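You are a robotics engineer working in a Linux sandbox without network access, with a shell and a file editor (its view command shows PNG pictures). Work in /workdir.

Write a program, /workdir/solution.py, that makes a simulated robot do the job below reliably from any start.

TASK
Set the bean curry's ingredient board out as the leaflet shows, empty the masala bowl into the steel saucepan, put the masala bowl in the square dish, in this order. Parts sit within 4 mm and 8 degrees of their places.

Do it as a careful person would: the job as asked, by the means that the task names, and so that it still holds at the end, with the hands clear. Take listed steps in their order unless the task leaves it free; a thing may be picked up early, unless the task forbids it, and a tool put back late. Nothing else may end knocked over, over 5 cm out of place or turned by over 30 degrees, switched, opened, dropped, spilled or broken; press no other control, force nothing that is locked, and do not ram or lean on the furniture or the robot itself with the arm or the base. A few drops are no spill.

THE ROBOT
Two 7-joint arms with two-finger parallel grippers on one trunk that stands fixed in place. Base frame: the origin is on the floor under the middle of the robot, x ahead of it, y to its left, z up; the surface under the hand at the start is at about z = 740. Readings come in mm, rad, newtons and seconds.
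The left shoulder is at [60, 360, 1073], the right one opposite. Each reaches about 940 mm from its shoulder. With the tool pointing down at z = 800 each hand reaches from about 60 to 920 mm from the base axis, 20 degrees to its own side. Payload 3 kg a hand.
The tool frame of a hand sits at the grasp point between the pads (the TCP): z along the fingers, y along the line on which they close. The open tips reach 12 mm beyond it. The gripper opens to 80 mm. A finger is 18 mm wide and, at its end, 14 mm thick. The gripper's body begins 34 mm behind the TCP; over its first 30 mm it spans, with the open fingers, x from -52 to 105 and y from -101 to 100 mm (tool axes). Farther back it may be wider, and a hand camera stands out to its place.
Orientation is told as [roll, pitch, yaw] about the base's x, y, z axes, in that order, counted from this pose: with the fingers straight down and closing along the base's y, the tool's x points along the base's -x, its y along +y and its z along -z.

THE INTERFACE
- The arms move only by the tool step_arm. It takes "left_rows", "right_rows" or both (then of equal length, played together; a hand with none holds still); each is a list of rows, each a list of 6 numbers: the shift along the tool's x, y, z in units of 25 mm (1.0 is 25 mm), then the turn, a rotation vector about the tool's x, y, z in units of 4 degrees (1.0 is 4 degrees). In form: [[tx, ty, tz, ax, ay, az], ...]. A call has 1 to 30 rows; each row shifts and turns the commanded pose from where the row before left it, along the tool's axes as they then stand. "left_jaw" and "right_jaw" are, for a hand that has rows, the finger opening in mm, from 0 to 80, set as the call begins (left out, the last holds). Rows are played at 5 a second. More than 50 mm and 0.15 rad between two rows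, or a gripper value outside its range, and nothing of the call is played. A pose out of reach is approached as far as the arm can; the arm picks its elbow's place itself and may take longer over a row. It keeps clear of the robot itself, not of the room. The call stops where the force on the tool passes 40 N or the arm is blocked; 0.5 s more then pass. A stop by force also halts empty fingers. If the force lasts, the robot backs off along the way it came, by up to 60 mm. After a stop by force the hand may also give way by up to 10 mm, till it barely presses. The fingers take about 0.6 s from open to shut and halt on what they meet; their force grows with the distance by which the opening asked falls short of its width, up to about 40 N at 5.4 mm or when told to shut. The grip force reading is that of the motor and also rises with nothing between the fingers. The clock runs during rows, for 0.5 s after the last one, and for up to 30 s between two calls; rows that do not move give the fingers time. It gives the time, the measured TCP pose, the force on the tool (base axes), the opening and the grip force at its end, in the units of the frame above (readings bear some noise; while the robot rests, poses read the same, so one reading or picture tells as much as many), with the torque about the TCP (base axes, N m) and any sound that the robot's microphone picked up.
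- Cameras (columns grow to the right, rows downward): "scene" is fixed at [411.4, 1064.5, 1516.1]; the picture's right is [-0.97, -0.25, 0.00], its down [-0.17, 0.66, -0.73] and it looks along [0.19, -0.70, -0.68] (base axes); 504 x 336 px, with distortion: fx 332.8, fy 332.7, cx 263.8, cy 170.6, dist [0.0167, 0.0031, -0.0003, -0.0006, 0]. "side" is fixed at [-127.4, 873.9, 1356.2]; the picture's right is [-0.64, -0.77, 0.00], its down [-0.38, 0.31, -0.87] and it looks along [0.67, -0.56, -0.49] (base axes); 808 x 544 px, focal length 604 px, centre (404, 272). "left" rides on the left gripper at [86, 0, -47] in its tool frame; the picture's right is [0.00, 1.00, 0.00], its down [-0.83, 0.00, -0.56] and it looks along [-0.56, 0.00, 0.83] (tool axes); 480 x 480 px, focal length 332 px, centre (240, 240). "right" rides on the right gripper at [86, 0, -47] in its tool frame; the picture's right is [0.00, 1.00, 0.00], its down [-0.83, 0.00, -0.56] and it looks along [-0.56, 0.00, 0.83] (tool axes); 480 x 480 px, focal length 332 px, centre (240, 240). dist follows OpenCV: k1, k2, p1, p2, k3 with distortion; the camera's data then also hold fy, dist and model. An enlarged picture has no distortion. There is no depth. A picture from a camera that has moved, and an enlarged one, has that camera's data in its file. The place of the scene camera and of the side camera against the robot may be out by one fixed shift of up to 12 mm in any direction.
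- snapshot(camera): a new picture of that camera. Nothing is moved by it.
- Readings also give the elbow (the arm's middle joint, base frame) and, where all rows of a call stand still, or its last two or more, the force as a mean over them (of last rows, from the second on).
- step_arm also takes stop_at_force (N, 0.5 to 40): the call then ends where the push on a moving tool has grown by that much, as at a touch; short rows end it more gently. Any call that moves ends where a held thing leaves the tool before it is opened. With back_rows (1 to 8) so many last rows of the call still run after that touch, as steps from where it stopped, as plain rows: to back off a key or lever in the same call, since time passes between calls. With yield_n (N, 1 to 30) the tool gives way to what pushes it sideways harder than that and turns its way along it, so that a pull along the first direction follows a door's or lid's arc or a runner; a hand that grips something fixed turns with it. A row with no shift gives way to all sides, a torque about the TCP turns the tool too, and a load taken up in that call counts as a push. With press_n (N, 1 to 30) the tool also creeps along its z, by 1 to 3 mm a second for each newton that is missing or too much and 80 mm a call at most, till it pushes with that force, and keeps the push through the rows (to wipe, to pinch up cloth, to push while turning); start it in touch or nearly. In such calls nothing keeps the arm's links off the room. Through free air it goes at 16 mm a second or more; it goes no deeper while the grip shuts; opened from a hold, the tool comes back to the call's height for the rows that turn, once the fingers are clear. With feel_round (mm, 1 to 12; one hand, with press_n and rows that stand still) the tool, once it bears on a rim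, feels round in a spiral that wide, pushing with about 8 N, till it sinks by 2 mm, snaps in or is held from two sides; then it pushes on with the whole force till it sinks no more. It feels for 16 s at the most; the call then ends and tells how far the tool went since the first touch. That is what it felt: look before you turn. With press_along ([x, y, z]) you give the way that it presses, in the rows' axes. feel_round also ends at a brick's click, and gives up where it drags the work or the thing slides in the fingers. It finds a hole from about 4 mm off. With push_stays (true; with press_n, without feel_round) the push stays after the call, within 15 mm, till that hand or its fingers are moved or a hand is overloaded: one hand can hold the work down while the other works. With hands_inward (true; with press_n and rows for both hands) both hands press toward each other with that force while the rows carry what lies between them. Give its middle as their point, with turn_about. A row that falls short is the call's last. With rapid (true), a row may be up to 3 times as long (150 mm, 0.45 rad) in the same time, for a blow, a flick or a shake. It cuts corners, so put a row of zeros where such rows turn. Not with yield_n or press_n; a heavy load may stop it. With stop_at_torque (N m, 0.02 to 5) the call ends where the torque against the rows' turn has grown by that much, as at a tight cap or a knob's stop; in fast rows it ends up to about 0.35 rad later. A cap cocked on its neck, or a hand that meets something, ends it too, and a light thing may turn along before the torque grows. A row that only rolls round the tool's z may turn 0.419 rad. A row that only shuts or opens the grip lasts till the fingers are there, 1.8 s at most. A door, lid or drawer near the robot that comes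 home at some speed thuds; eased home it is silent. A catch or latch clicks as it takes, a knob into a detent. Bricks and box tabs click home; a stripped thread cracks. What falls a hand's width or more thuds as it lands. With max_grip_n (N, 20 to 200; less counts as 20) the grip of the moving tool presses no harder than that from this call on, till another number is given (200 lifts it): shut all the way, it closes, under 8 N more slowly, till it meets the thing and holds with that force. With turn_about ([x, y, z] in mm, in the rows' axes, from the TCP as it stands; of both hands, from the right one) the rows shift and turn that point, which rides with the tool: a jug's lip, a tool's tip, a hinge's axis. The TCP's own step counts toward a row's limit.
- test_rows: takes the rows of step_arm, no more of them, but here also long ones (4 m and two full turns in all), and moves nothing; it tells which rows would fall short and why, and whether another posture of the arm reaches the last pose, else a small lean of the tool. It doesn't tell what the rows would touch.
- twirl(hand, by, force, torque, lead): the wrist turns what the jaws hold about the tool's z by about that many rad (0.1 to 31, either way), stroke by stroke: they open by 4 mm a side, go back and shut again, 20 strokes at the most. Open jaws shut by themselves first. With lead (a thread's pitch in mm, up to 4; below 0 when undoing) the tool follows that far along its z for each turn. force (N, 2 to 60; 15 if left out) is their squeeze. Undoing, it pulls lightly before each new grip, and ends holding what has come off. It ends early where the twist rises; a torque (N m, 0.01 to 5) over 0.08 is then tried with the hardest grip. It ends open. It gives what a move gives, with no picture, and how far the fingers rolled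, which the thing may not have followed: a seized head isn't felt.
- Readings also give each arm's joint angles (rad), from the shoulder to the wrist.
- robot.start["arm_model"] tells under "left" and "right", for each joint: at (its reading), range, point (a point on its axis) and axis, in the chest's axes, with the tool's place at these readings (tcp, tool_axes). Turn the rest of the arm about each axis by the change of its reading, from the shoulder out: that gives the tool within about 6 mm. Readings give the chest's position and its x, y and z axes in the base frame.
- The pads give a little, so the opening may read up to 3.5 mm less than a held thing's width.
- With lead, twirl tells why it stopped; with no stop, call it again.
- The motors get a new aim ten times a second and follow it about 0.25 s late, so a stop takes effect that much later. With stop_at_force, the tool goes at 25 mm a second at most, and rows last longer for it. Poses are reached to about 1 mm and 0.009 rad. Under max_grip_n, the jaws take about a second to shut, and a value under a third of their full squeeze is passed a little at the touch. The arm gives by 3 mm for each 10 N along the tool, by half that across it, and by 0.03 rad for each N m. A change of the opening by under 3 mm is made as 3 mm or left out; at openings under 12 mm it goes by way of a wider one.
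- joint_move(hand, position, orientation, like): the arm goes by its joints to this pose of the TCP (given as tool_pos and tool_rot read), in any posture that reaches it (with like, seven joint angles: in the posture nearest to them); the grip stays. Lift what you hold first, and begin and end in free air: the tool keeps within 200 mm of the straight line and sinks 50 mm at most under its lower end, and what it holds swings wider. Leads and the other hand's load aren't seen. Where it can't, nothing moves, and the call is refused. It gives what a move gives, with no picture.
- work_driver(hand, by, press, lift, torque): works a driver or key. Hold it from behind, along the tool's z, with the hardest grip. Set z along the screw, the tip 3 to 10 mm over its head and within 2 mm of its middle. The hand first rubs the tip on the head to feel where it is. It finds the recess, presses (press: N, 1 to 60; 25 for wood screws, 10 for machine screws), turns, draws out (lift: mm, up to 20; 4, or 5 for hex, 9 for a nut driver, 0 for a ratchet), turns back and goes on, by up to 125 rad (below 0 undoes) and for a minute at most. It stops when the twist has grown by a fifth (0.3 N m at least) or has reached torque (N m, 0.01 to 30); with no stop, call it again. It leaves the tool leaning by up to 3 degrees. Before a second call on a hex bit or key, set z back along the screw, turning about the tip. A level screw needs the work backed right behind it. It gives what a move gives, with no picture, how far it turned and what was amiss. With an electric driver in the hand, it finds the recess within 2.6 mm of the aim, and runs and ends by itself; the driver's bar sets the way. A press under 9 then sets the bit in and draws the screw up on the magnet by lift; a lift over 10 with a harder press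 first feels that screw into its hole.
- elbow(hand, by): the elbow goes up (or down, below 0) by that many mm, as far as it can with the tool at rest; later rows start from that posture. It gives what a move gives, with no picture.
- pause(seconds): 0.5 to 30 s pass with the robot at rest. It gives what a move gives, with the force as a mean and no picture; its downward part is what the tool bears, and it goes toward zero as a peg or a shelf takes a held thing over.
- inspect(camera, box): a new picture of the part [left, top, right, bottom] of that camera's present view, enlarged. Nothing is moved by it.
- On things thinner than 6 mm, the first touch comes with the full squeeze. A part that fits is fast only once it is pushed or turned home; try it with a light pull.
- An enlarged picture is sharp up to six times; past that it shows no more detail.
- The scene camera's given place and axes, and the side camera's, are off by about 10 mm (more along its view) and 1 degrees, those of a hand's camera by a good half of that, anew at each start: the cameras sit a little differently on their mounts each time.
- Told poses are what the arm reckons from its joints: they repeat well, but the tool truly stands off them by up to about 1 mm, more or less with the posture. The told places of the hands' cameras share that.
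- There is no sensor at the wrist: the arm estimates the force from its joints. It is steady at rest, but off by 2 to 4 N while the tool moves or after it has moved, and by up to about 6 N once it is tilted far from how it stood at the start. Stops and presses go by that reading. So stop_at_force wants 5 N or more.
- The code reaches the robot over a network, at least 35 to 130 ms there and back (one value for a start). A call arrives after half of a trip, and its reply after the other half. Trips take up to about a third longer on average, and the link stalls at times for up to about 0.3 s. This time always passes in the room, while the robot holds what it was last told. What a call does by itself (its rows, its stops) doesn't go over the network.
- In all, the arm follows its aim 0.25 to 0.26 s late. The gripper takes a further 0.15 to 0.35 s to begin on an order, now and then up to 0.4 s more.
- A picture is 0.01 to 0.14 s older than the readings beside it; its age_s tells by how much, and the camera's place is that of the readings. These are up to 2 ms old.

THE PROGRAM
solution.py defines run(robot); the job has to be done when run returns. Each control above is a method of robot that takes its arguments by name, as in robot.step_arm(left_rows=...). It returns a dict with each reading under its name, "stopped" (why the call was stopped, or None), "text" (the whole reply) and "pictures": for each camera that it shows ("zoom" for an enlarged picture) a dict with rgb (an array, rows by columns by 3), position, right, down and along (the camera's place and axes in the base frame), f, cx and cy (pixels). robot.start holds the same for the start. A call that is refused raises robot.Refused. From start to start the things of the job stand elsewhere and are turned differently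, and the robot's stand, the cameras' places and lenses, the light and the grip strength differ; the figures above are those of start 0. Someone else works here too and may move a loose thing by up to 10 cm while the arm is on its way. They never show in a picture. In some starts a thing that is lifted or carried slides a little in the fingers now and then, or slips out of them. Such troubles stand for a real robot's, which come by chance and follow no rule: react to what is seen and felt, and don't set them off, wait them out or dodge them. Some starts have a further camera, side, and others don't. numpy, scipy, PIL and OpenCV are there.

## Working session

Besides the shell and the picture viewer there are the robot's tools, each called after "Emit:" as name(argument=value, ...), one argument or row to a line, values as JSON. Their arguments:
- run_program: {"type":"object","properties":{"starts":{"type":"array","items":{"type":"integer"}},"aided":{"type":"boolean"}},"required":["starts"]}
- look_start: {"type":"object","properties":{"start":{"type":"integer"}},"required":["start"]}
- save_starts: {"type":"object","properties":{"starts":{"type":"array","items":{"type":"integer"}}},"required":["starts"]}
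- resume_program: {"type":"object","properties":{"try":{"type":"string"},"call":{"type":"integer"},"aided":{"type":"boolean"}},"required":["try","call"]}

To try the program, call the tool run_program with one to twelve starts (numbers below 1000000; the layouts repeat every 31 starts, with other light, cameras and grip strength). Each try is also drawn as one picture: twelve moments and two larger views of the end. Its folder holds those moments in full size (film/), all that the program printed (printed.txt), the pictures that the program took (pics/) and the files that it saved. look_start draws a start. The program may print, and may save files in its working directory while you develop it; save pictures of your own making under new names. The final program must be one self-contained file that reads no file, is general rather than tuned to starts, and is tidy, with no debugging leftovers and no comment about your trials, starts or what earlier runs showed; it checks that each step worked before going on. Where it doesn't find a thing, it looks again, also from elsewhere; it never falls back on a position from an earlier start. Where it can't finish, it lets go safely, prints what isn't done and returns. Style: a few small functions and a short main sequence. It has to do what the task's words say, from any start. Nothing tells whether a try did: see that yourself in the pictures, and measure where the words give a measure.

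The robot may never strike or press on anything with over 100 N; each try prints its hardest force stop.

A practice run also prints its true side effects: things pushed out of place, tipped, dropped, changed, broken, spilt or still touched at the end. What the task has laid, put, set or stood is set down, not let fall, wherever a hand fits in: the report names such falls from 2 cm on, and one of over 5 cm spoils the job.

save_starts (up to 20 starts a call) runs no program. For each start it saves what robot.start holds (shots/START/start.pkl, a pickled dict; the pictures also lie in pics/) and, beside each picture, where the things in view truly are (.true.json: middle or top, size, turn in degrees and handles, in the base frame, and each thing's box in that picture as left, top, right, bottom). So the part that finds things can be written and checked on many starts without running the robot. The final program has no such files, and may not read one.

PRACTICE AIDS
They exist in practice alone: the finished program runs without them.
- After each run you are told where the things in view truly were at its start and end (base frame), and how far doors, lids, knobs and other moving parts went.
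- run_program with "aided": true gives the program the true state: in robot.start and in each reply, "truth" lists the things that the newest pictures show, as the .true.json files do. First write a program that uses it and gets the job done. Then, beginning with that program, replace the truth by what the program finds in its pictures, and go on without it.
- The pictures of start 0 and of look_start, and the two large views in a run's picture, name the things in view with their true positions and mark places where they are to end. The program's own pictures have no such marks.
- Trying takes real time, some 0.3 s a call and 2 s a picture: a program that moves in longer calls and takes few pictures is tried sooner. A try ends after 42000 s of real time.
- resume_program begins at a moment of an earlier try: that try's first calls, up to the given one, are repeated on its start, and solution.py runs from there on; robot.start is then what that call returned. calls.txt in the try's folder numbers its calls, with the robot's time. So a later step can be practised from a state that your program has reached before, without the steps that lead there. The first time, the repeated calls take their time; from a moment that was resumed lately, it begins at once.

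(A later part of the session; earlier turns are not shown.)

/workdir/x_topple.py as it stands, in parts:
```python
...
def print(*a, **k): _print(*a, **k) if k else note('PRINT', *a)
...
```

Emit:
run_program(
  starts=[200,201,202,203,204,205,206,207,208,209,210,211],
)

```text
start 200: the program ran to its end; ended at 604 s after 411 calls; force stops 0; side effects: none; picture: runs/035_start200/film.png
truly, at the start (base frame, mm): ingredient board middle [630.0, 120.0, 749.0], turned -91.0 degrees; curry spoon middle [624.0, 345.0, 747.0], turned 0.0 degrees; oil cruet middle [809.0, 285.0, 797.0], turned -177.0 degrees; pepper grinder middle [461.0, 227.0, 795.0], turned 93.0 degrees; salt cellar middle [803.0, 533.0, 776.0], turned 149.0 degrees; tomato jug middle [837.0, -45.0, 778.0], turned -145.0 degrees; chickpea pot middle [823.0, 430.0, 765.0], turned 156.0 degrees; butter bean pot middle [629.0, 430.0, 765.0], turned -99.0 degrees; baked bean pot middle [840.0, 138.0, 765.0], turned 20.0 degrees; chilli dish middle [533.0, 428.0, 755.0], turned -58.0 degrees; masala bowl middle [581.0, -117.0, 757.0], turned -86.0 degrees; steel saucepan middle [837.0, -285.0, 787.0], turned 10.0 degrees; saucer top [505.0, -273.0, 744.0], turned -94.0 degrees; square dish middle [505.0, -273.0, 746.0], turned -94.0 degrees
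truly, at the end (base frame, mm): ingredient board middle [630.0, 120.0, 749.0], turned -91.0 degrees; curry spoon middle [543.0, 119.0, 758.0], turned -91.0 degrees; oil cruet middle [716.0, 247.0, 808.0], turned 162.0 degrees; pepper grinder middle [714.0, 166.0, 806.0], turned 93.0 degrees; salt cellar middle [712.0, 88.0, 787.0], turned 148.0 degrees; tomato jug middle [712.0, -12.0, 789.0], turned -93.0 degrees; chickpea pot middle [628.0, 248.0, 776.0], turned 116.0 degrees; butter bean pot middle [626.0, 162.0, 776.0], turned -70.0 degrees; baked bean pot middle [626.0, 77.0, 776.0], turned 48.0 degrees; chilli dish middle [623.0, -9.0, 766.0], turned 22.0 degrees; masala bowl middle [506.0, -274.0, 761.0], turned -106.0 degrees; steel saucepan middle [837.0, -285.0, 787.0], turned 10.0 degrees; saucer top [505.0, -273.0, 744.0], turned -94.0 degrees
Trouble: no longer see the jug at the same place
Done.

start 201: the program ran to its end; ended at 630 s after 411 calls; force stops 0; side effects: none; picture: runs/035_start201/film.png
truly, at the start (base frame, mm): ingredient board middle [636.0, 60.0, 749.0], turned -90.0 degrees; curry spoon middle [612.0, 287.0, 747.0], turned 3.0 degrees; oil cruet middle [802.0, 290.0, 797.0], turned 92.0 degrees; pepper grinder middle [660.0, 501.0, 795.0], turned -81.0 degrees; salt cellar middle [833.0, 366.0, 776.0], turned -34.0 degrees; tomato jug middle [813.0, -18.0, 778.0], turned -105.0 degrees; chickpea pot middle [829.0, 176.0, 765.0], turned -38.0 degrees; butter bean pot middle [522.0, 363.0, 765.0], turned -9.0 degrees; baked bean pot middle [783.0, 473.0, 765.0], turned -82.0 degrees; chilli dish middle [633.0, 408.0, 755.0], turned -25.0 degrees; masala bowl middle [547.0, -235.0, 757.0], turned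 -122.0 degrees; steel saucepan middle [811.0, -276.0, 795.0], turned -27.0 degrees; saucer top [555.0, -351.0, 744.0], turned -90.0 degrees
truly, at the end (base frame, mm): ingredient board middle [636.0, 60.0, 749.0], turned -90.0 degrees; curry spoon middle [550.0, 59.0, 758.0], turned -90.0 degrees; oil cruet middle [720.0, 190.0, 808.0], turned 82.0 degrees; pepper grinder middle [719.0, 107.0, 806.0], turned -111.0 degrees; salt cellar middle [721.0, 30.0, 787.0], turned -14.0 degrees; tomato jug middle [721.0, -71.0, 789.0], turned -89.0 degrees; chickpea pot middle [631.0, 189.0, 776.0], turned 93.0 degrees; butter bean pot middle [631.0, 104.0, 776.0], turned -49.0 degrees; baked bean pot middle [632.0, 17.0, 776.0], turned -72.0 degrees; chilli dish middle [632.0, -69.0, 766.0], turned 16.0 degrees; masala bowl middle [559.0, -352.0, 761.0], turned -132.0 degrees; steel saucepan middle [811.0, -276.0, 795.0], turned -27.0 degrees; saucer top [555.0, -351.0, 744.0], turned -90.0 degrees
Done.

start 202: the program ran to its end; ended at 562 s after 397 calls; force stops 0; side effects: none; picture: runs/035_start202/film.png
truly, at the start (base frame, mm): ingredient board middle [646.0, 66.0, 749.0], turned -89.0 degrees; curry spoon middle [626.0, 288.0, 747.0], turned 0.0 degrees; oil cruet middle [795.0, 346.0, 797.0], turned -73.0 degrees; pepper grinder middle [484.0, 25.0, 795.0], turned 0.0 degrees; salt cellar middle [713.0, 348.0, 776.0], turned -22.0 degrees; tomato jug middle [824.0, 128.0, 778.0], turned 87.0 degrees; chickpea pot middle [620.0, 529.0, 765.0], turned -93.0 degrees; butter bean pot middle [516.0, 514.0, 765.0], turned -154.0 degrees; baked bean pot middle [860.0, 467.0, 765.0], turned 68.0 degrees; chilli dish middle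 [619.0, 448.0, 755.0], turned 95.0 degrees; masala bowl middle [568.0, -219.0, 757.0], turned -91.0 degrees; steel saucepan middle [850.0, -320.0, 789.0], turned -4.0 degrees; saucer top [539.0, -359.0, 744.0], turned -69.0 degrees
truly, at the end (base frame, mm): ingredient board middle [646.0, 66.0, 749.0], turned -89.0 degrees; curry spoon middle [559.0, 64.0, 758.0], turned -89.0 degrees; oil cruet middle [726.0, 197.0, 808.0], turned -82.0 degrees; pepper grinder middle [729.0, 115.0, 806.0], turned -9.0 degrees; salt cellar middle [731.0, 37.0, 787.0], turned -98.0 degrees; tomato jug middle [733.0, -61.0, 789.0], turned -88.0 degrees; chickpea pot middle [638.0, 195.0, 776.0], turned 169.0 degrees; butter bean pot middle [640.0, 109.0, 776.0], turned -32.0 degrees; baked bean pot middle [643.0, 23.0, 776.0], turned 69.0 degrees; chilli dish middle [645.0, -63.0, 766.0], turned 137.0 degrees; masala bowl middle [539.0, -358.0, 761.0], turned -100.0 degrees; steel saucepan middle [850.0, -320.0, 789.0], turned -4.0 degrees; saucer top [539.0, -359.0, 744.0], turned -69.0 degrees; square dish middle [539.0, -359.0, 746.0], turned -69.0 degrees
Done.

start 203: the program ran to its end; ended at 637 s after 416 calls; force stops 0; side effects: none; picture: runs/035_start203/film.png
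truly, at the start (base frame, mm): ingredient board middle [541.0, 5.0, 749.0], turned -92.0 degrees; curry spoon middle [600.0, 238.0, 747.0], turned 0.0 degrees; oil cruet middle [755.0, -32.0, 797.0], turned -49.0 degrees; pepper grinder middle [447.0, 415.0, 795.0], turned 87.0 degrees; salt cellar middle [850.0, 347.0, 776.0], turned 42.0 degrees; tomato jug middle [770.0, 71.0, 778.0], turned 165.0 degrees; chickpea pot middle [794.0, 159.0, 765.0], turned -82.0 degrees; butter bean pot middle [460.0, 326.0, 765.0], turned -104.0 degrees; baked bean pot middle [643.0, 313.0, 765.0], turned -75.0 degrees; chilli dish middle [599.0, 473.0, 755.0], turned 95.0 degrees; masala bowl middle [437.0, -244.0, 757.0], turned -64.0 degrees; steel saucepan middle [841.0, -371.0, 787.0], turned -15.0 degrees; saucer top [514.0, -386.0, 744.0], turned -80.0 degrees; square dish middle [514.0, -386.0, 746.0], turned -80.0 degrees; cork mat middle [702.0, -305.0, 744.0], turned -78.0 degrees
truly, at the end (base frame, mm): ingredient board middle [541.0, 5.0, 749.0], turned -92.0 degrees; curry spoon middle [455.0, 8.0, 758.0], turned -92.0 degrees; oil cruet middle [630.0, 131.0, 808.0], turned -130.0 degrees; pepper grinder middle [626.0, 49.0, 806.0], turned 76.0 degrees; salt cellar middle [624.0, -29.0, 787.0], turned 70.0 degrees; tomato jug middle [621.0, -127.0, 789.0], turned -92.0 degrees; chickpea pot middle [542.0, 134.0, 776.0], turned -134.0 degrees; butter bean pot middle [539.0, 49.0, 776.0], turned 24.0 degrees; baked bean pot middle [535.0, -38.0, 776.0], turned -166.0 degrees; chilli dish middle [533.0, -123.0, 766.0], turned -117.0 degrees; masala bowl middle [515.0, -385.0, 761.0], turned -94.0 degrees; steel saucepan middle [841.0, -371.0, 787.0], turned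 -15.0 degrees; saucer top [514.0, -386.0, 744.0], turned -80.0 degrees; square dish middle [514.0, -386.0, 746.0], turned -80.0 degrees
Done.

start 204: the program ran to its end; ended at 580 s after 401 calls; force stops 0; side effects: none; picture: runs/035_start204/film.png
truly, at the start (base frame, mm): ingredient board middle [516.0, 116.0, 749.0], turned -92.0 degrees; curry spoon middle [526.0, 338.0, 747.0], turned 0.0 degrees; oil cruet middle [690.0, 288.0, 797.0], turned -165.0 degrees; pepper grinder middle [737.0, 167.0, 795.0], turned -175.0 degrees; salt cellar middle [715.0, 424.0, 776.0], turned 170.0 degrees; tomato jug middle [745.0, 29.0, 778.0], turned 7.0 degrees; chickpea pot middle [505.0, 550.0, 765.0], turned -24.0 degrees; butter bean pot middle [430.0, 426.0, 765.0], turned 154.0 degrees; baked bean pot middle [591.0, 479.0, 765.0], turned -8.0 degrees; chilli dish middle [404.0, 556.0, 755.0], turned 35.0 degrees; masala bowl middle [417.0, -120.0, 757.0], turned -112.0 degrees; steel saucepan middle [660.0, -246.0, 795.0], turned -22.0 degrees; saucer top [418.0, -277.0, 744.0], turned -104.0 degrees; cork mat middle [600.0, -222.0, 744.0], turned -84.0 degrees
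truly, at the end (base frame, mm): ingredient board middle [516.0, 116.0, 749.0], turned -92.0 degrees; curry spoon middle [430.0, 119.0, 758.0], turned -92.0 degrees; oil cruet middle [604.0, 244.0, 808.0], turned -177.0 degrees; pepper grinder middle [601.0, 161.0, 806.0], turned -176.0 degrees; salt cellar middle [600.0, 83.0, 787.0], turned 168.0 degrees; tomato jug middle [598.0, -16.0, 789.0], turned -91.0 degrees; chickpea pot middle [516.0, 246.0, 776.0], turned 34.0 degrees; butter bean pot middle [513.0, 159.0, 776.0], turned -178.0 degrees; baked bean pot middle [512.0, 74.0, 776.0], turned 111.0 degrees; chilli dish middle [509.0, -13.0, 766.0], turned 44.0 degrees; masala bowl middle [417.0, -277.0, 761.0], turned -131.0 degrees; steel saucepan middle [660.0, -246.0, 795.0], turned -22.0 degrees; saucer top [418.0, -277.0, 744.0], turned -104.0 degrees
Done.

start 205: the program ran to its end; ended at 625 s after 410 calls; force stops 0; side effects: none; picture: runs/035_start205/film.png
truly, at the start (base frame, mm): ingredient board middle [565.0, -61.0, 749.0], turned -87.0 degrees; curry spoon middle [506.0, 180.0, 747.0], turned -7.0 degrees; oil cruet middle [711.0, 208.0, 797.0], turned 15.0 degrees; pepper grinder middle [649.0, 309.0, 795.0], turned 119.0 degrees; salt cellar middle [667.0, 409.0, 776.0], turned 119.0 degrees; tomato jug middle [759.0, 30.0, 778.0], turned -16.0 degrees; chickpea pot middle [780.0, 287.0, 765.0], turned -168.0 degrees; butter bean pot middle [419.0, 298.0, 765.0], turned 19.0 degrees; baked bean pot middle [543.0, 336.0, 765.0], turned 133.0 degrees; chilli dish middle [452.0, 412.0, 755.0], turned -82.0 degrees; masala bowl middle [362.0, -240.0, 757.0], turned -136.0 degrees; steel saucepan middle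 [662.0, -474.0, 795.0], turned -56.0 degrees; saucer top [414.0, -435.0, 744.0], turned -103.0 degrees; cork mat middle [621.0, -388.0, 744.0], turned -88.0 degrees
truly, at the end (base frame, mm): ingredient board middle [565.0, -61.0, 749.0], turned -87.0 degrees; curry spoon middle [480.0, -64.0, 758.0], turned -87.0 degrees; oil cruet middle [643.0, 72.0, 808.0], turned 7.0 degrees; pepper grinder middle [648.0, -10.0, 806.0], turned 133.0 degrees; salt cellar middle [652.0, -87.0, 787.0], turned 51.0 degrees; tomato jug middle [656.0, -187.0, 789.0], turned -87.0 degrees; chickpea pot middle [556.0, 69.0, 776.0], turned -125.0 degrees; butter bean pot middle [560.0, -18.0, 776.0], turned 171.0 degrees; baked bean pot middle [564.0, -104.0, 776.0], turned -4.0 degrees; chilli dish middle [568.0, -190.0, 766.0], turned -10.0 degrees; masala bowl middle [414.0, -436.0, 761.0], turned 154.0 degrees; steel saucepan middle [662.0, -474.0, 795.0], turned -56.0 degrees; saucer top [414.0, -435.0, 744.0], turned -103.0 degrees; square dish middle [414.0, -435.0, 746.0], turned -103.0 degrees
Done.

start 206: the program ran to its end; ended at 579 s after 399 calls; force stops 0; side effects: none; picture: runs/035_start206/film.png
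truly, at the start (base frame, mm): ingredient board middle [543.0, 25.0, 749.0], turned -85.0 degrees; curry spoon middle [562.0, 284.0, 747.0], turned -9.0 degrees; oil cruet middle [753.0, 243.0, 797.0], turned 128.0 degrees; pepper grinder middle [722.0, 92.0, 795.0], turned 106.0 degrees; salt cellar middle [743.0, 487.0, 776.0], turned 141.0 degrees; tomato jug middle [761.0, -33.0, 778.0], turned -64.0 degrees; chickpea pot middle [648.0, 375.0, 765.0], turned -165.0 degrees; butter bean pot middle [532.0, 378.0, 765.0], turned -109.0 degrees; baked bean pot middle [810.0, 353.0, 765.0], turned 157.0 degrees; chilli dish middle [488.0, 520.0, 755.0], turned -72.0 degrees; masala bowl middle [468.0, -251.0, 757.0], turned 111.0 degrees; steel saucepan middle [727.0, -399.0, 789.0], turned -99.0 degrees; saucer top [528.0, -421.0, 744.0], turned -126.0 degrees; cork mat middle [698.0, -272.0, 744.0], turned -90.0 degrees; square dish middle [528.0, -421.0, 746.0], turned -126.0 degrees
truly, at the end (base frame, mm): ingredient board middle [543.0, 25.0, 749.0], turned -85.0 degrees; curry spoon middle [456.0, 18.0, 758.0], turned -85.0 degrees; oil cruet middle [615.0, 161.0, 808.0], turned 123.0 degrees; pepper grinder middle [622.0, 79.0, 806.0], turned 111.0 degrees; salt cellar middle [629.0, 1.0, 787.0], turned 25.0 degrees; tomato jug middle [638.0, -99.0, 789.0], turned -84.0 degrees; chickpea pot middle [528.0, 153.0, 776.0], turned -110.0 degrees; butter bean pot middle [535.0, 67.0, 776.0], turned -144.0 degrees; baked bean pot middle [542.0, -19.0, 776.0], turned 122.0 degrees; chilli dish middle [549.0, -105.0, 766.0], turned 3.0 degrees; masala bowl middle [528.0, -418.0, 761.0], turned 81.0 degrees; steel saucepan middle [727.0, -400.0, 789.0],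 turned -99.0 degrees; saucer top [528.0, -421.0, 744.0], turned -126.0 degrees; square dish middle [528.0, -421.0, 746.0], turned -126.0 degrees
Done.

start 207: the program ran to its end; ended at 656 s after 438 calls; force stops 0; side effects: none; picture: runs/035_start207/film.png
truly, at the start (base frame, mm): ingredient board middle [586.0, -40.0, 749.0], turned -90.0 degrees; curry spoon middle [563.0, 219.0, 747.0], turned -19.0 degrees; oil cruet middle [816.0, -216.0, 797.0], turned 8.0 degrees; pepper grinder middle [611.0, 452.0, 795.0], turned 69.0 degrees; salt cellar middle [704.0, 376.0, 776.0], turned 136.0 degrees; tomato jug middle [769.0, -94.0, 778.0], turned -173.0 degrees; chickpea pot middle [472.0, 487.0, 765.0], turned -33.0 degrees; butter bean pot middle [738.0, 260.0, 765.0], turned -174.0 degrees; baked bean pot middle [537.0, 341.0, 765.0], turned -57.0 degrees; chilli dish middle [440.0, 345.0, 755.0], turned -148.0 degrees; masala bowl middle [476.0, -281.0, 757.0], turned 15.0 degrees; steel saucepan middle [724.0, -427.0, 795.0], turned -22.0 degrees; saucer top [486.0, -421.0, 744.0], turned -82.0 degrees
truly, at the end (base frame, mm): ingredient board middle [586.0, -40.0, 749.0], turned -90.0 degrees; curry spoon middle [499.0, -41.0, 758.0], turned -90.0 degrees; oil cruet middle [670.0, 89.0, 808.0], turned 28.0 degrees; pepper grinder middle [670.0, 7.0, 806.0], turned 33.0 degrees; salt cellar middle [670.0, -72.0, 787.0], turned 126.0 degrees; tomato jug middle [671.0, -171.0, 789.0], turned -89.0 degrees; chickpea pot middle [581.0, 88.0, 776.0], turned -152.0 degrees; butter bean pot middle [581.0, 2.0, 776.0], turned -84.0 degrees; baked bean pot middle [582.0, -83.0, 776.0], turned 103.0 degrees; chilli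 dish middle [581.0, -169.0, 766.0], turned 51.0 degrees; masala bowl middle [487.0, -420.0, 761.0], turned -55.0 degrees; steel saucepan middle [724.0, -427.0, 795.0], turned -22.0 degrees; saucer top [486.0, -421.0, 744.0], turned -82.0 degrees; square dish middle [486.0, -421.0, 746.0], turned -82.0 degrees
Trouble: the hand does not hold the pepper
Trouble: the left arm did not get there (stopped in row 4 (left hand): the held thing left the tool; the commanded pose is now the measured one)
Done.

start 208: the program ran to its end; ended at 663 s after 441 calls; force stops 0; side effects: none; picture: runs/035_start208/film.png
truly, at the start (base frame, mm): ingredient board middle [559.0, -58.0, 749.0], turned -86.0 degrees; curry spoon middle [566.0, 176.0, 747.0], turned -1.0 degrees; oil cruet middle [555.0, 262.0, 797.0], turned 48.0 degrees; pepper grinder middle [492.0, 341.0, 795.0], turned 49.0 degrees; salt cellar middle [660.0, 351.0, 776.0], turned 27.0 degrees; tomato jug middle [769.0, -148.0, 778.0], turned -59.0 degrees; chickpea pot middle [754.0, 72.0, 765.0], turned -25.0 degrees; butter bean pot middle [501.0, 454.0, 765.0], turned -116.0 degrees; baked bean pot middle [766.0, -23.0, 765.0], turned -79.0 degrees; chilli dish middle [766.0, 268.0, 755.0], turned 93.0 degrees; masala bowl middle [481.0, -346.0, 757.0], turned -143.0 degrees; steel saucepan middle [679.0, -461.0, 795.0], turned -82.0 degrees; saucer top [474.0, -468.0, 744.0], turned -84.0 degrees
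truly, at the end (base frame, mm): ingredient board middle [559.0, -58.0, 749.0], turned -86.0 degrees; curry spoon middle [472.0, -65.0, 758.0], turned -87.0 degrees; oil cruet middle [634.0, 76.0, 808.0], turned 3.0 degrees; pepper grinder middle [639.0, -4.0, 806.0], turned 64.0 degrees; salt cellar middle [646.0, -84.0, 787.0], turned 40.0 degrees; tomato jug middle [652.0, -181.0, 789.0], turned -86.0 degrees; chickpea pot middle [546.0, 71.0, 776.0], turned -21.0 degrees; butter bean pot middle [552.0, -16.0, 776.0], turned -52.0 degrees; baked bean pot middle [557.0, -102.0, 776.0], turned -46.0 degrees; chilli dish middle [563.0, -188.0, 766.0], turned 97.0 degrees; masala bowl middle [475.0, -467.0, 761.0], turned -123.0 degrees; steel saucepan middle [679.0, -461.0, 795.0], turned -82.0 degrees; saucer top [474.0, -468.0, 744.0], turned -84.0 degrees; square dish middle [474.0, -468.0, 746.0], turned -84.0 degrees
Trouble: did not get the spoon to the right place
Done.

start 209: the program ran to its end; ended at 695 s after 448 calls; force stops 0; side effects: none; picture: runs/035_start209/film.png
truly, at the start (base frame, mm): ingredient board middle [594.0, 50.0, 749.0], turned -83.0 degrees; curry spoon middle [641.0, 281.0, 747.0], turned 0.0 degrees; oil cruet middle [808.0, 220.0, 797.0], turned -119.0 degrees; pepper grinder middle [738.0, 356.0, 795.0], turned 156.0 degrees; salt cellar middle [456.0, 383.0, 776.0], turned -170.0 degrees; tomato jug middle [801.0, -29.0, 778.0], turned -166.0 degrees; chickpea pot middle [830.0, 343.0, 765.0], turned -1.0 degrees; butter bean pot middle [854.0, 480.0, 765.0], turned -141.0 degrees; baked bean pot middle [565.0, 397.0, 765.0], turned 72.0 degrees; chilli dish middle [476.0, 487.0, 755.0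], turned 68.0 degrees; masala bowl middle [509.0, -241.0, 757.0], turned 102.0 degrees; steel saucepan middle [812.0, -333.0, 787.0], turned -33.0 degrees; saucer top [494.0, -378.0, 744.0], turned -105.0 degrees; cork mat middle [689.0, -283.0, 744.0], turned -71.0 degrees; square dish middle [494.0, -378.0, 746.0], turned -105.0 degrees
truly, at the end (base frame, mm): ingredient board middle [594.0, 50.0, 749.0], turned -83.0 degrees; curry spoon middle [508.0, 39.0, 758.0], turned -83.0 degrees; oil cruet middle [662.0, 188.0, 808.0], turned -122.0 degrees; pepper grinder middle [672.0, 107.0, 806.0], turned 153.0 degrees; salt cellar middle [680.0, 29.0, 787.0], turned -133.0 degrees; tomato jug middle [694.0, -70.0, 789.0], turned -84.0 degrees; chickpea pot middle [575.0, 176.0, 776.0], turned -45.0 degrees; butter bean pot middle [584.0, 93.0, 776.0], turned -150.0 degrees; baked bean pot middle [594.0, 6.0, 776.0], turned -131.0 degrees; chilli dish middle [605.0, -79.0, 766.0], turned 56.0 degrees; masala bowl middle [495.0, -377.0, 761.0], turned 102.0 degrees; steel saucepan middle [813.0, -333.0, 787.0], turned -32.0 degrees; saucer top [494.0, -378.0, 744.0], turned -105.0 degrees; square dish middle [494.0, -378.0, 746.0], turned -105.0 degrees
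Trouble: the hand does not hold the oil
Trouble: the hand does not hold the butter beans
Trouble: no longer see the chilli at the same place
Done.

start 210: the program ran to its end; ended at 589 s after 410 calls; force stops 0; side effects: none; picture: runs/035_start210/film.png
truly, at the start (base frame, mm): ingredient board middle [602.0, 101.0, 749.0], turned -92.0 degrees; curry spoon middle [700.0, 340.0, 747.0], turned 4.0 degrees; oil cruet middle [682.0, 439.0, 797.0], turned 50.0 degrees; pepper grinder middle [841.0, 262.0, 795.0], turned -122.0 degrees; salt cellar middle [831.0, 177.0, 776.0], turned 72.0 degrees; tomato jug middle [805.0, 92.0, 778.0], turned 19.0 degrees; chickpea pot middle [571.0, 534.0, 765.0], turned 173.0 degrees; butter bean pot middle [501.0, 422.0, 765.0], turned -80.0 degrees; baked bean pot middle [791.0, 430.0, 765.0], turned -53.0 degrees; chilli dish middle [761.0, 557.0, 755.0], turned 58.0 degrees; masala bowl middle [532.0, -173.0, 757.0], turned 113.0 degrees; steel saucepan middle [811.0, -313.0, 791.0], turned 8.0 degrees; saucer top [519.0, -309.0, 744.0], turned -91.0 degrees; cork mat middle [710.0, -213.0, 744.0], turned -106.0 degrees; square dish middle [519.0, -309.0, 746.0], turned -91.0 degrees
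truly, at the end (base frame, mm): ingredient board middle [602.0, 101.0, 749.0], turned -92.0 degrees; curry spoon middle [516.0, 102.0, 758.0], turned -92.0 degrees; oil cruet middle [689.0, 227.0, 808.0], turned 58.0 degrees; pepper grinder middle [687.0, 146.0, 806.0], turned -124.0 degrees; salt cellar middle [686.0, 66.0, 787.0], turned 101.0 degrees; tomato jug middle [681.0, -33.0, 789.0], turned -91.0 degrees; chickpea pot middle [602.0, 229.0, 776.0], turned 61.0 degrees; butter bean pot middle [600.0, 143.0, 776.0], turned -122.0 degrees; baked bean pot middle [596.0, 57.0, 776.0], turned -115.0 degrees; chilli dish middle [594.0, -27.0, 766.0], turned 46.0 degrees; masala bowl middle [519.0, -306.0, 761.0], turned 92.0 degrees; steel saucepan middle [811.0, -313.0, 791.0], turned 8.0 degrees; saucer top [519.0, -309.0, 744.0], turned -91.0 degrees
Trouble: the hand does not hold the spoon
Done.

start 211: the program ran to its end; ended at 613 s after 401 calls; force stops 0; side effects: none; picture: runs/035_start211/film.png
truly, at the start (base frame, mm): ingredient board middle [586.0, 10.0, 749.0], turned -90.0 degrees; curry spoon middle [561.0, 233.0, 747.0], turned 0.0 degrees; oil cruet middle [779.0, 183.0, 797.0], turned 127.0 degrees; pepper grinder middle [814.0, 342.0, 795.0], turned -58.0 degrees; salt cellar middle [791.0, 451.0, 776.0], turned 140.0 degrees; tomato jug middle [793.0, 26.0, 778.0], turned 2.0 degrees; chickpea pot middle [534.0, 435.0, 765.0], turned 142.0 degrees; butter bean pot middle [517.0, 329.0, 765.0], turned -72.0 degrees; baked bean pot middle [645.0, 306.0, 765.0], turned 4.0 degrees; chilli dish middle [444.0, 450.0, 755.0], turned -83.0 degrees; masala bowl middle [578.0, -229.0, 757.0], turned 103.0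 degrees; steel saucepan middle [812.0, -357.0, 787.0], turned 3.0 degrees; saucer top [472.0, -345.0, 744.0], turned -98.0 degrees; cork mat middle [629.0, -376.0, 744.0], turned -86.0 degrees; square dish middle [472.0, -345.0, 746.0], turned -98.0 degrees
truly, at the end (base frame, mm): ingredient board middle [586.0, 10.0, 749.0], turned -90.0 degrees; curry spoon middle [501.0, 10.0, 758.0], turned -90.0 degrees; oil cruet middle [669.0, 141.0, 808.0], turned 117.0 degrees; pepper grinder middle [670.0, 57.0, 806.0], turned -46.0 degrees; salt cellar middle [670.0, -21.0, 787.0], turned 50.0 degrees; tomato jug middle [670.0, -120.0, 789.0], turned -91.0 degrees; chickpea pot middle [582.0, 139.0, 776.0], turned 122.0 degrees; butter bean pot middle [583.0, 53.0, 776.0], turned 38.0 degrees; baked bean pot middle [583.0, -33.0, 776.0], turned -155.0 degrees; chilli dish middle [583.0, -119.0, 766.0], turned -123.0 degrees; masala bowl middle [470.0, -343.0, 761.0], turned 113.0 degrees; steel saucepan middle [812.0, -357.0, 787.0], turned 3.0 degrees; saucer top [472.0, -345.0, 744.0], turned -98.0 degrees; square dish middle [472.0, -345.0, 746.0], turned -98.0 degrees
Done.
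```

```bash
cd /workdir && ls runs/035_start200 runs/035_start200/film; cat runs/035_start200/printed.txt | tail -5
cat > chk.py <<'E'
import numpy as np
D={
200:[(630,120,-91),(543,119,758,-91),(716,247,808),(714,166,806),(712,88,787),(712,-12,789,-93),(628,248,776),(626,162,776),(626,77,776),(623,-9,766),(506,-274,761),(505,-273)],
201:[(636,60,-90),(550,59,758,-90),(720,190,808),(719,107,806),(721,30,787),(721,-71,789,-89),(631,189,776),(631,104,776),(632,17,776),(632,-69,766),(559,-352,761),(555,-351)],
202:[(646,66,-89),(559,64,758,-89),(726,197,808),(729,115,806),(731,37,787),(733,-61,789,-88),(638,195,776),(640,109,776),(643,23,776),(645,-63,766),(539,-358,761),(539,-359)],
203:[(541,5,-92),(455,8,758,-92),(630,131,808),(626,49,806),(624,-29,787),(621,-127,789,-92),(542,134,776),(539,49,776),(535,-38,776),(533,-123,766),(515,-385,761),(514,-386)],
204:[(516,116,-92),(430,119,758,-92),(604,244,808),(601,161,806),(600,83,787),(598,-16,789,-91),(516,246,776),(513,159,776),(512,74,776),(509,-13,766),(417,-277,761),(418,-277)],
205:[(565,-61,-87),(480,-64,758,-87),(643,72,808),(648,-10,806),(652,-87,787),(656,-187,789,-87),(556,69,776),(560,-18,776),(564,-104,776),(568,-190,766),(414,-436,761),(414,-435)],
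206:[(543,25,-85),(456,18,758,-85),(615,161,808),(622,79,806),(629,1,787),(638,-99,789,-84),(528,153,776),(535,67,776),(542,-19,776),(549,-105,766),(528,-418,761),(528,-421)],
207:[(586,-40,-90),(499,-41,758,-90),(670,89,808),(670,7,806),(670,-72,787),(671,-171,789,-89),(581,88,776),(581,2,776),(582,-83,776),(581,-169,766),(487,-420,761),(486,-421)],
208:[(559,-58,-86),(472,-65,758,-87),(634,76,808),(639,-4,806),(646,-84,787),(652,-181,789,-86),(546,71,776),(552,-16,776),(557,-102,776),(563,-188,766),(475,-467,761),(474,-468)],
209:[(594,50,-83),(508,39,758,-83),(662,188,808),(672,107,806),(680,29,787),(694,-70,789,-84),(575,176,776),(584,93,776),(594,6,776),(605,-79,766),(495,-377,761),(494,-378)],
210:[(602,101,-92),(516,102,758,-92),(689,227,808),(687,146,806),(686,66,787),(681,-33,789,-91),(602,229,776),(600,143,776),(596,57,776),(594,-27,766),(519,-306,761),(519,-309)],
211:[(586,10,-90),(501,10,758,-90),(669,141,808),(670,57,806),(670,-21,787),(670,-120,789,-91),(582,139,776),(583,53,776),(583,-33,776),(583,-119,766),(470,-343,761),(472,-345)]}
P=[('spoon',0,-86,758),('oil',-129,84,808),('pepper',-47,84,806),('salt',31,84,787),('jug',130,84,789),('chick',-129,-4,776),('butter',-43,-4,776),('baked',43,-4,776),('chilli',129,-4,766)]
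for s,v in D.items():
    bx,by,a=v[0]; c,n=np.cos(np.radians(a)),np.sin(np.radians(a))
    e={p[0]:np.hypot(q[0]-bx-c*p[1]+n*p[2],q[1]-by-n*p[1]-c*p[2]) for p,q in zip(P,v[1:10])}
    w=max(e,key=e.get)
    print(s,f'worst {w} {e[w]:.1f} mm; heights ok {all(p[3]==q[2] for p,q in zip(P,v[1:10]))}; spoon {v[1][3]-a} deg, jug {v[5][3]-a} deg; bowl off dish {np.hypot(v[10][0]-v[11][0],v[10][1]-v[11][1]):.1f} z {v[10][2]}')
E
python3 chk.py
```

```text
runs/035_start200:
calls.txt
film
film.png
pics
printed.txt
solution.py

runs/035_start200/film:
00_0s.png
01_25s.png
02_48s.png
03_84s.png
04_115s.png
05_152s.png
06_192s.png
07_244s.png
08_304s.png
09_398s.png
10_501s.png
11_604s.png
Trouble: no longer see the jug at the same place
Done.
200 worst spoon 2.7 mm; heights ok True; spoon 0 deg, jug -2 deg; bowl off dish 1.4 z 761
201 worst butter 1.4 mm; heights ok True; spoon 0 deg, jug 1 deg; bowl off dish 4.1 z 761
202 worst oil 1.8 mm; heights ok True; spoon 0 deg, jug 1 deg; bowl off dish 1.0 z 761
203 worst jug 1.0 mm; heights ok True; spoon 0 deg, jug 0 deg; bowl off dish 1.4 z 761
204 worst jug 2.7 mm; heights ok True; spoon 0 deg, jug 1 deg; bowl off dish 1.0 z 761
205 worst chick 2.2 mm; heights ok True; spoon 0 deg, jug 0 deg; bowl off dish 1.0 z 761
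206 worst jug 1.8 mm; heights ok True; spoon 0 deg, jug 1 deg; bowl off dish 3.0 z 761
207 worst butter 1.4 mm; heights ok True; spoon 0 deg, jug 1 deg; bowl off dish 1.4 z 761
208 worst spoon 1.6 mm; heights ok True; spoon -1 deg, jug 0 deg; bowl off dish 1.4 z 761
209 worst chick 1.7 mm; heights ok True; spoon 0 deg, jug -1 deg; bowl off dish 1.4 z 761
210 worst spoon 2.0 mm; heights ok True; spoon 0 deg, jug 1 deg; bowl off dish 3.0 z 761
211 worst oil 2.2 mm; heights ok True; spoon 0 deg, jug -1 deg; bowl off dish 2.8 z 761
```

View /workdir/runs/035_start207/film.png

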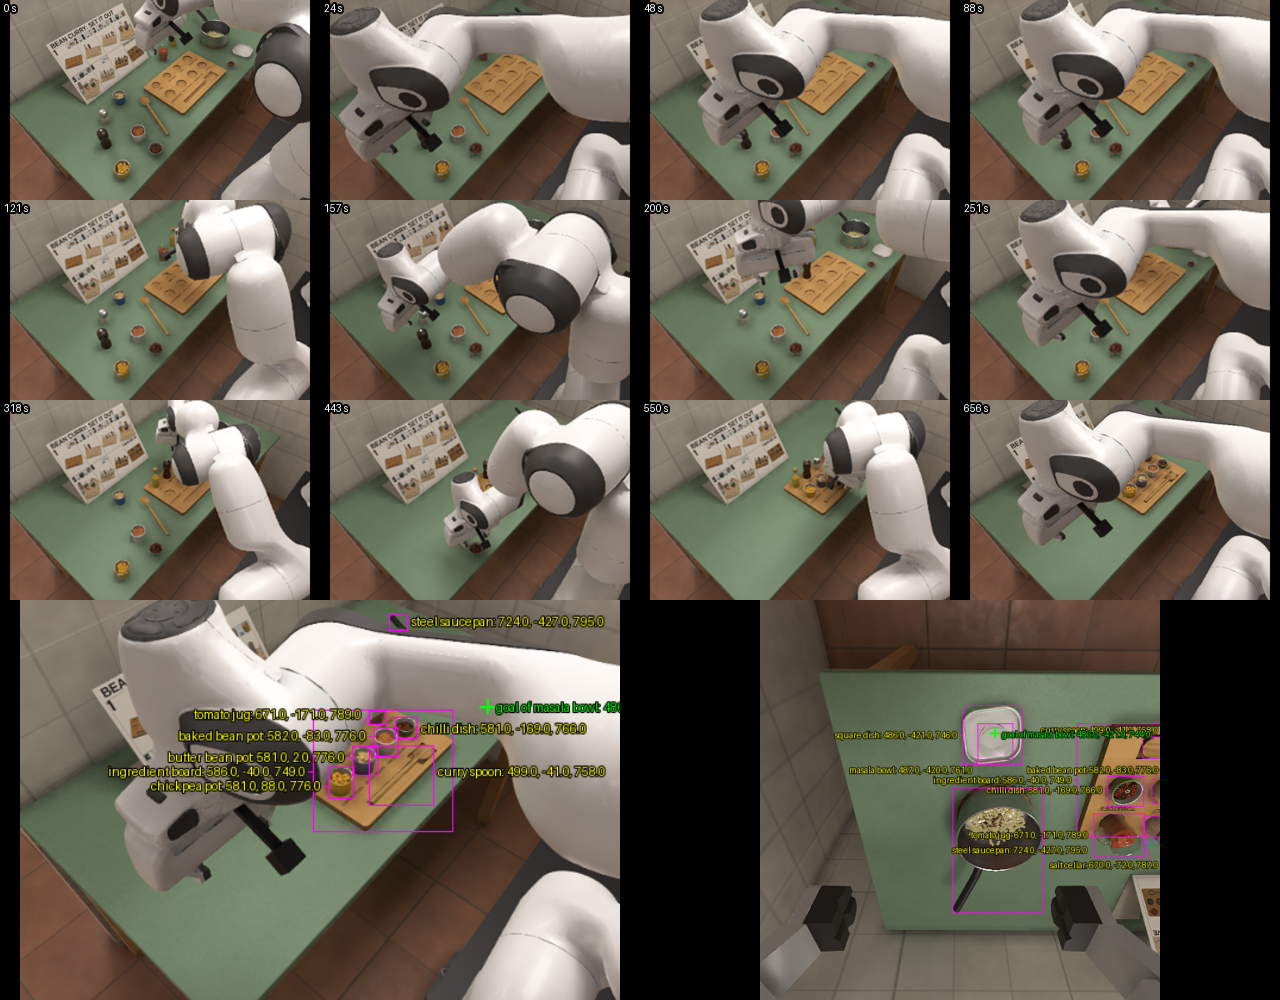

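```bash
cd /workdir && for d in runs/025_* runs/026_* runs/027_* runs/029_*; do echo -n "${d##*start}: "; grep -E "sight [0-9]+ dish|sight_glass|END|sight [0-9]+ bowl" $d/notes.txt | sed -E 's/.*END.*bowl/END/; s/^[0-9.]+ sight [0-9]+ (dish|bowl).*ERR/\1/; s/^[0-9.]+ sight_glass [0-9]+ .*\(array\(/glass /; s/ +/ /g; s/\[ /[/g; s/ \]/]/g; s/ -?0\.\]/]/' | tr '\n' ' ' | cut -c1-250; echo; done
```

```text
136: 586.2 sight 70 dish [569.9 -416.5 740. 9.7] T None d [-11.4 -1.7] 590.9 sight 71 bowl [521.6 -250.1 740. 0.] T None d [-0.3 -0.2] 596.3 sight 72 bowl [524.5 -252.7 740. 0.] T None d [2.9 -2.6] 639.2 sight 75 dish [572.2 -418.8 740. 10.3] T None d [2.

137: 531.2 sight 68 dish [441.3 -254.1 740. -12.9] T None d [1.1 8.5] 535.5 sight 69 bowl [372.7 -144.8 740. 0.] T None d [0.9 -0.4] 542.4 sight 70 bowl [373.1 -145.4 740. 0.] T None d [0.4 -0.6] 584.9 sight 73 dish [441.2 -255.5 740. -13.] T None d [-0.1

138: 569.6 sight 75 dish [504.9 -272.2 740. -3.5] T None d [-10.7 4.8] 574.3 sight 76 bowl [581. -116.4 740. 0.] T None d [0.3 0.1] 579.5 sight 77 bowl [582.4 -119.3 740. 0.] T None d [1.5 -3.] 619.6 sight 80 dish [503. -273.5 740. -3.2] T None d [-1.9 -1

139: 597.7 sight 71 dish [555.2 -350.3 740. 0.6] T None d [-5.9 3.3] 601.6 sight 72 bowl [547.5 -234.4 740. 0.] T None d [0.7 2.6] 607.2 sight 73 bowl [547.6 -235.1 740. 0.] T None d [0.1 -0.7] 646.6 sight 76 dish [556.7 -351.6 740. 0.2] T None d [1.5 -1.

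140: 656.8 sight 88 dish [539. -358.6 740. 20.8] T None d [-12.8 1.2] 661.0 sight 89 bowl [568.3 -218.3 740. 0.] T None d [0.1 -0.5] 666.0 sight 90 bowl [569.8 -220.3 740. 0.] T None d [1.5 -2.1] 704.7 sight 93 dish [540.2 -359.1 740. 21.3] T None d [1.2 

141: 635.5 sight 78 dish [513.9 -385.9 740. 10.2] T None d [-7.5 12.1] 640.0 sight 79 bowl [436.9 -243.2 740. 0.] T None d [-1. 0.8] 645.6 sight 80 bowl [438.4 -244.3 740. 0.] T None d [1.5 -1.1] 686.3 sight 83 dish [513.7 -387. 740. 10.3] T None d [-0.2 

142: 522.7 sight 71 dish [417.3 -277.4 740. -14.3] T None d [0.9 5.8] 527.1 sight 72 bowl [417. -120.7 740. 0.] T None d [-1.4 -1.3] 545.9 sight 73 bowl [418.5 -121.5 740. 0.] T None d [1.5 -0.8] 585.3 sight 76 dish [418.4 -276.5 740. -13.8] T None d [1.1

143: 574.4 sight 70 dish [414.2 -437.9 740. -13.6] T None d [-5.7 4.8] 585.6 sight 71 bowl [362.4 -241.7 740. 0.] T None d [1.7 -0.9] 593.9 sight 72 bowl [362.1 -242.2 740. 0.] T None d [-0.3 -0.5] 634.8 sight 75 dish [413.5 -438.6 740. -13.2] T None d [-

144: 486.6 sight 68 dish [527.3 -419.4 740. -35.6] T None d [2.6 3.4] 490.9 sight 69 bowl [466.8 -249.6 740. 0.] T None d [-0.7 2.1] 496.5 sight 70 bowl [467.7 -252.2 740. 0.] T None d [0.9 -2.6] 536.5 sight 73 dish [527. -420.7 740. -35.9] T None d [-0.3

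145: 586.0 sight 70 dish [485.6 -419.6 740. 8.1] T None d [-9.6 4.9] 590.2 sight 71 bowl [475.3 -280.1 740. 0.] T None d [1.2 -0.4] 596.6 sight 72 bowl [476.6 -282.3 740. 0.] T None d [1.4 -2.2] 616.0 sight 74 dish [485.4 -419.7 740. 8.1] T None d [-0.2 -

146: 580.6 sight 72 dish [474.6 -467.7 740. 5.8] T None d [-8.1 7.5] 584.7 sight 73 bowl [481.9 -345.6 740. 0.] T None d [1.1 1.5] 593.3 sight 74 bowl [483.2 -344.8 740. 0.] T None d [1.3 0.8] 632.6 sight 77 dish [475.3 -467.1 740. 5.7] T None d [0.7 0.5]

147: 571.6 sight 71 dish [492.8 -377.1 740. -15.] T None d [7.2 -2.4] 575.6 sight 72 bowl [508.3 -240.1 740. 0.] T None d [0.5 -0.1] 581.0 sight 73 bowl [508.8 -241.4 740. 0.] T None d [0.6 -1.2] 621.6 sight 76 dish [493.4 -378.6 740. -15.3] T None d [0.7

148: dish [-0.4 0.2] bowl [-0.8 -0.1] bowl [-0.3 -1.3] dish [0.8 -1.] glass [-2., 2.]), np.float64(0.28)) ERR [-1.2 1.] END [0.] 761.0 

149: dish [-0.1 1.2] bowl [-0.4 2.] bowl [-0. -0.9] dish [0.4 -0.] glass [0.,]), np.float64(0.53)) ERR [0.4 -1. -0.] END [0. 1.] 761.0 

150: dish [1.7 -0.5] bowl [1.7 0.] bowl [0.7 0.2] dish [1.5 -0.2] glass [0.,]), np.float64(0.24)) ERR [-0.5 0.8 -0.] END [2. -1.] 761.0 

151: dish [-1.1 -1.3] bowl [-0.1 -0.8] bowl [1. 0.9] dish [0.9 -0.1] glass [0., 2.]), np.float64(0.42)) ERR [-1.1 2.9] END [2. -1.] 761.0 

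152: dish [-1.4 1.2] bowl [-1. 1.] bowl [0.8 -1.5] dish [-1.7 1.1] bowl [-1.3 1.5] 623.1 sight 77 bowl None T [572. -202. 757. -42.] d None dish [-1.6 0.8] bowl [-1.7 1.5] bowl [0.7 -1.] dish [-0.5 0.1] glass [-2., 2.]), np.float64(0.3)) ERR [-2.5 1.1] EN

153: dish [0.9 1.8] bowl [-0.2 1.] bowl [1.3 -1.] dish [1.6 1.1] glass [-2., 2.]), np.float64(0.28)) ERR [-0.4 2.1] END [0. 1.] 761.0 

154: dish [1. 0.1] bowl [1.2 0.1] bowl [-0.7 1.2] dish [0. 0.9] glass [0., 4.]), np.float64(0.3)) ERR [0. 2.9] END [0. 2.] 761.0 

155: END [177. 133.] 757.0 

156: dish [0.8 -0.3] bowl [0.5 -0.8] bowl [2.2 -2.2] dish [0.7 -0.4] glass [0., 2.]), np.float64(0.44)) ERR [-0.3 -0.4] END [1. 2.] 761.0 

157: dish [0.9 0.2] bowl [0.3 -0.5] bowl [-1.4 -0.5] dish [0.4 -0.1] glass [-2.,]), np.float64(0.42)) ERR [-1.6 -0.1 0.] END [0.] 761.0 

158: dish [0.7 3.1] bowl [0.7 2.3] bowl [-0.5 0.6] dish [0.6 1.] glass [-2.,]), np.float64(0.53)) ERR [-2.4 1. 0.] END [1.] 761.0 

160: dish [0.2 1.6] bowl [-0.4 1.7] bowl [1.8 -1.] dish [1.2 0.9] glass [-2., 4.]), np.float64(0.28)) ERR [-0.8 1.9] END [0. 3.] 761.0 

141: END [-77. 142.] 757.0 

155: END [177. 133.] 757.0 

155: dish [0.8 -0.7] bowl [0.4 0.3] bowl [-0.6 1.8] dish [1.1 -0.2] glass [-4., 4.]), np.float64(0.65)) ERR [-2.9 2.8] END [0. 1.] 761.0 
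```

```bash
cd /workdir && ls runs/035_start201/pics | grep png | tail -12; python3 - <<'E'
import glob,cv2,numpy as np
ims=[]
for d in sorted(glob.glob('runs/035_*')):
    f=sorted(glob.glob(d+'/pics/*.png'))
    a=[cv2.resize(cv2.imread(x),(300,300),interpolation=cv2.INTER_AREA) for x in f[-3:]]
    im=np.hstack([a[0],a[2]]); cv2.putText(im,d[-3:],(5,20),0,.7,(0,255,255),2); ims.append(im)
cv2.imwrite('v/a.png',np.vstack([np.hstack(ims[i:i+3]) for i in range(0,12,3)]))
E
```

```text
382_left.png
391_left.png
395_left.png
403_left.png
411_right.png
415_right.png
419_right.png
423_right.png
434_right.png
439_right.png
444_right.png
453_right.png
```

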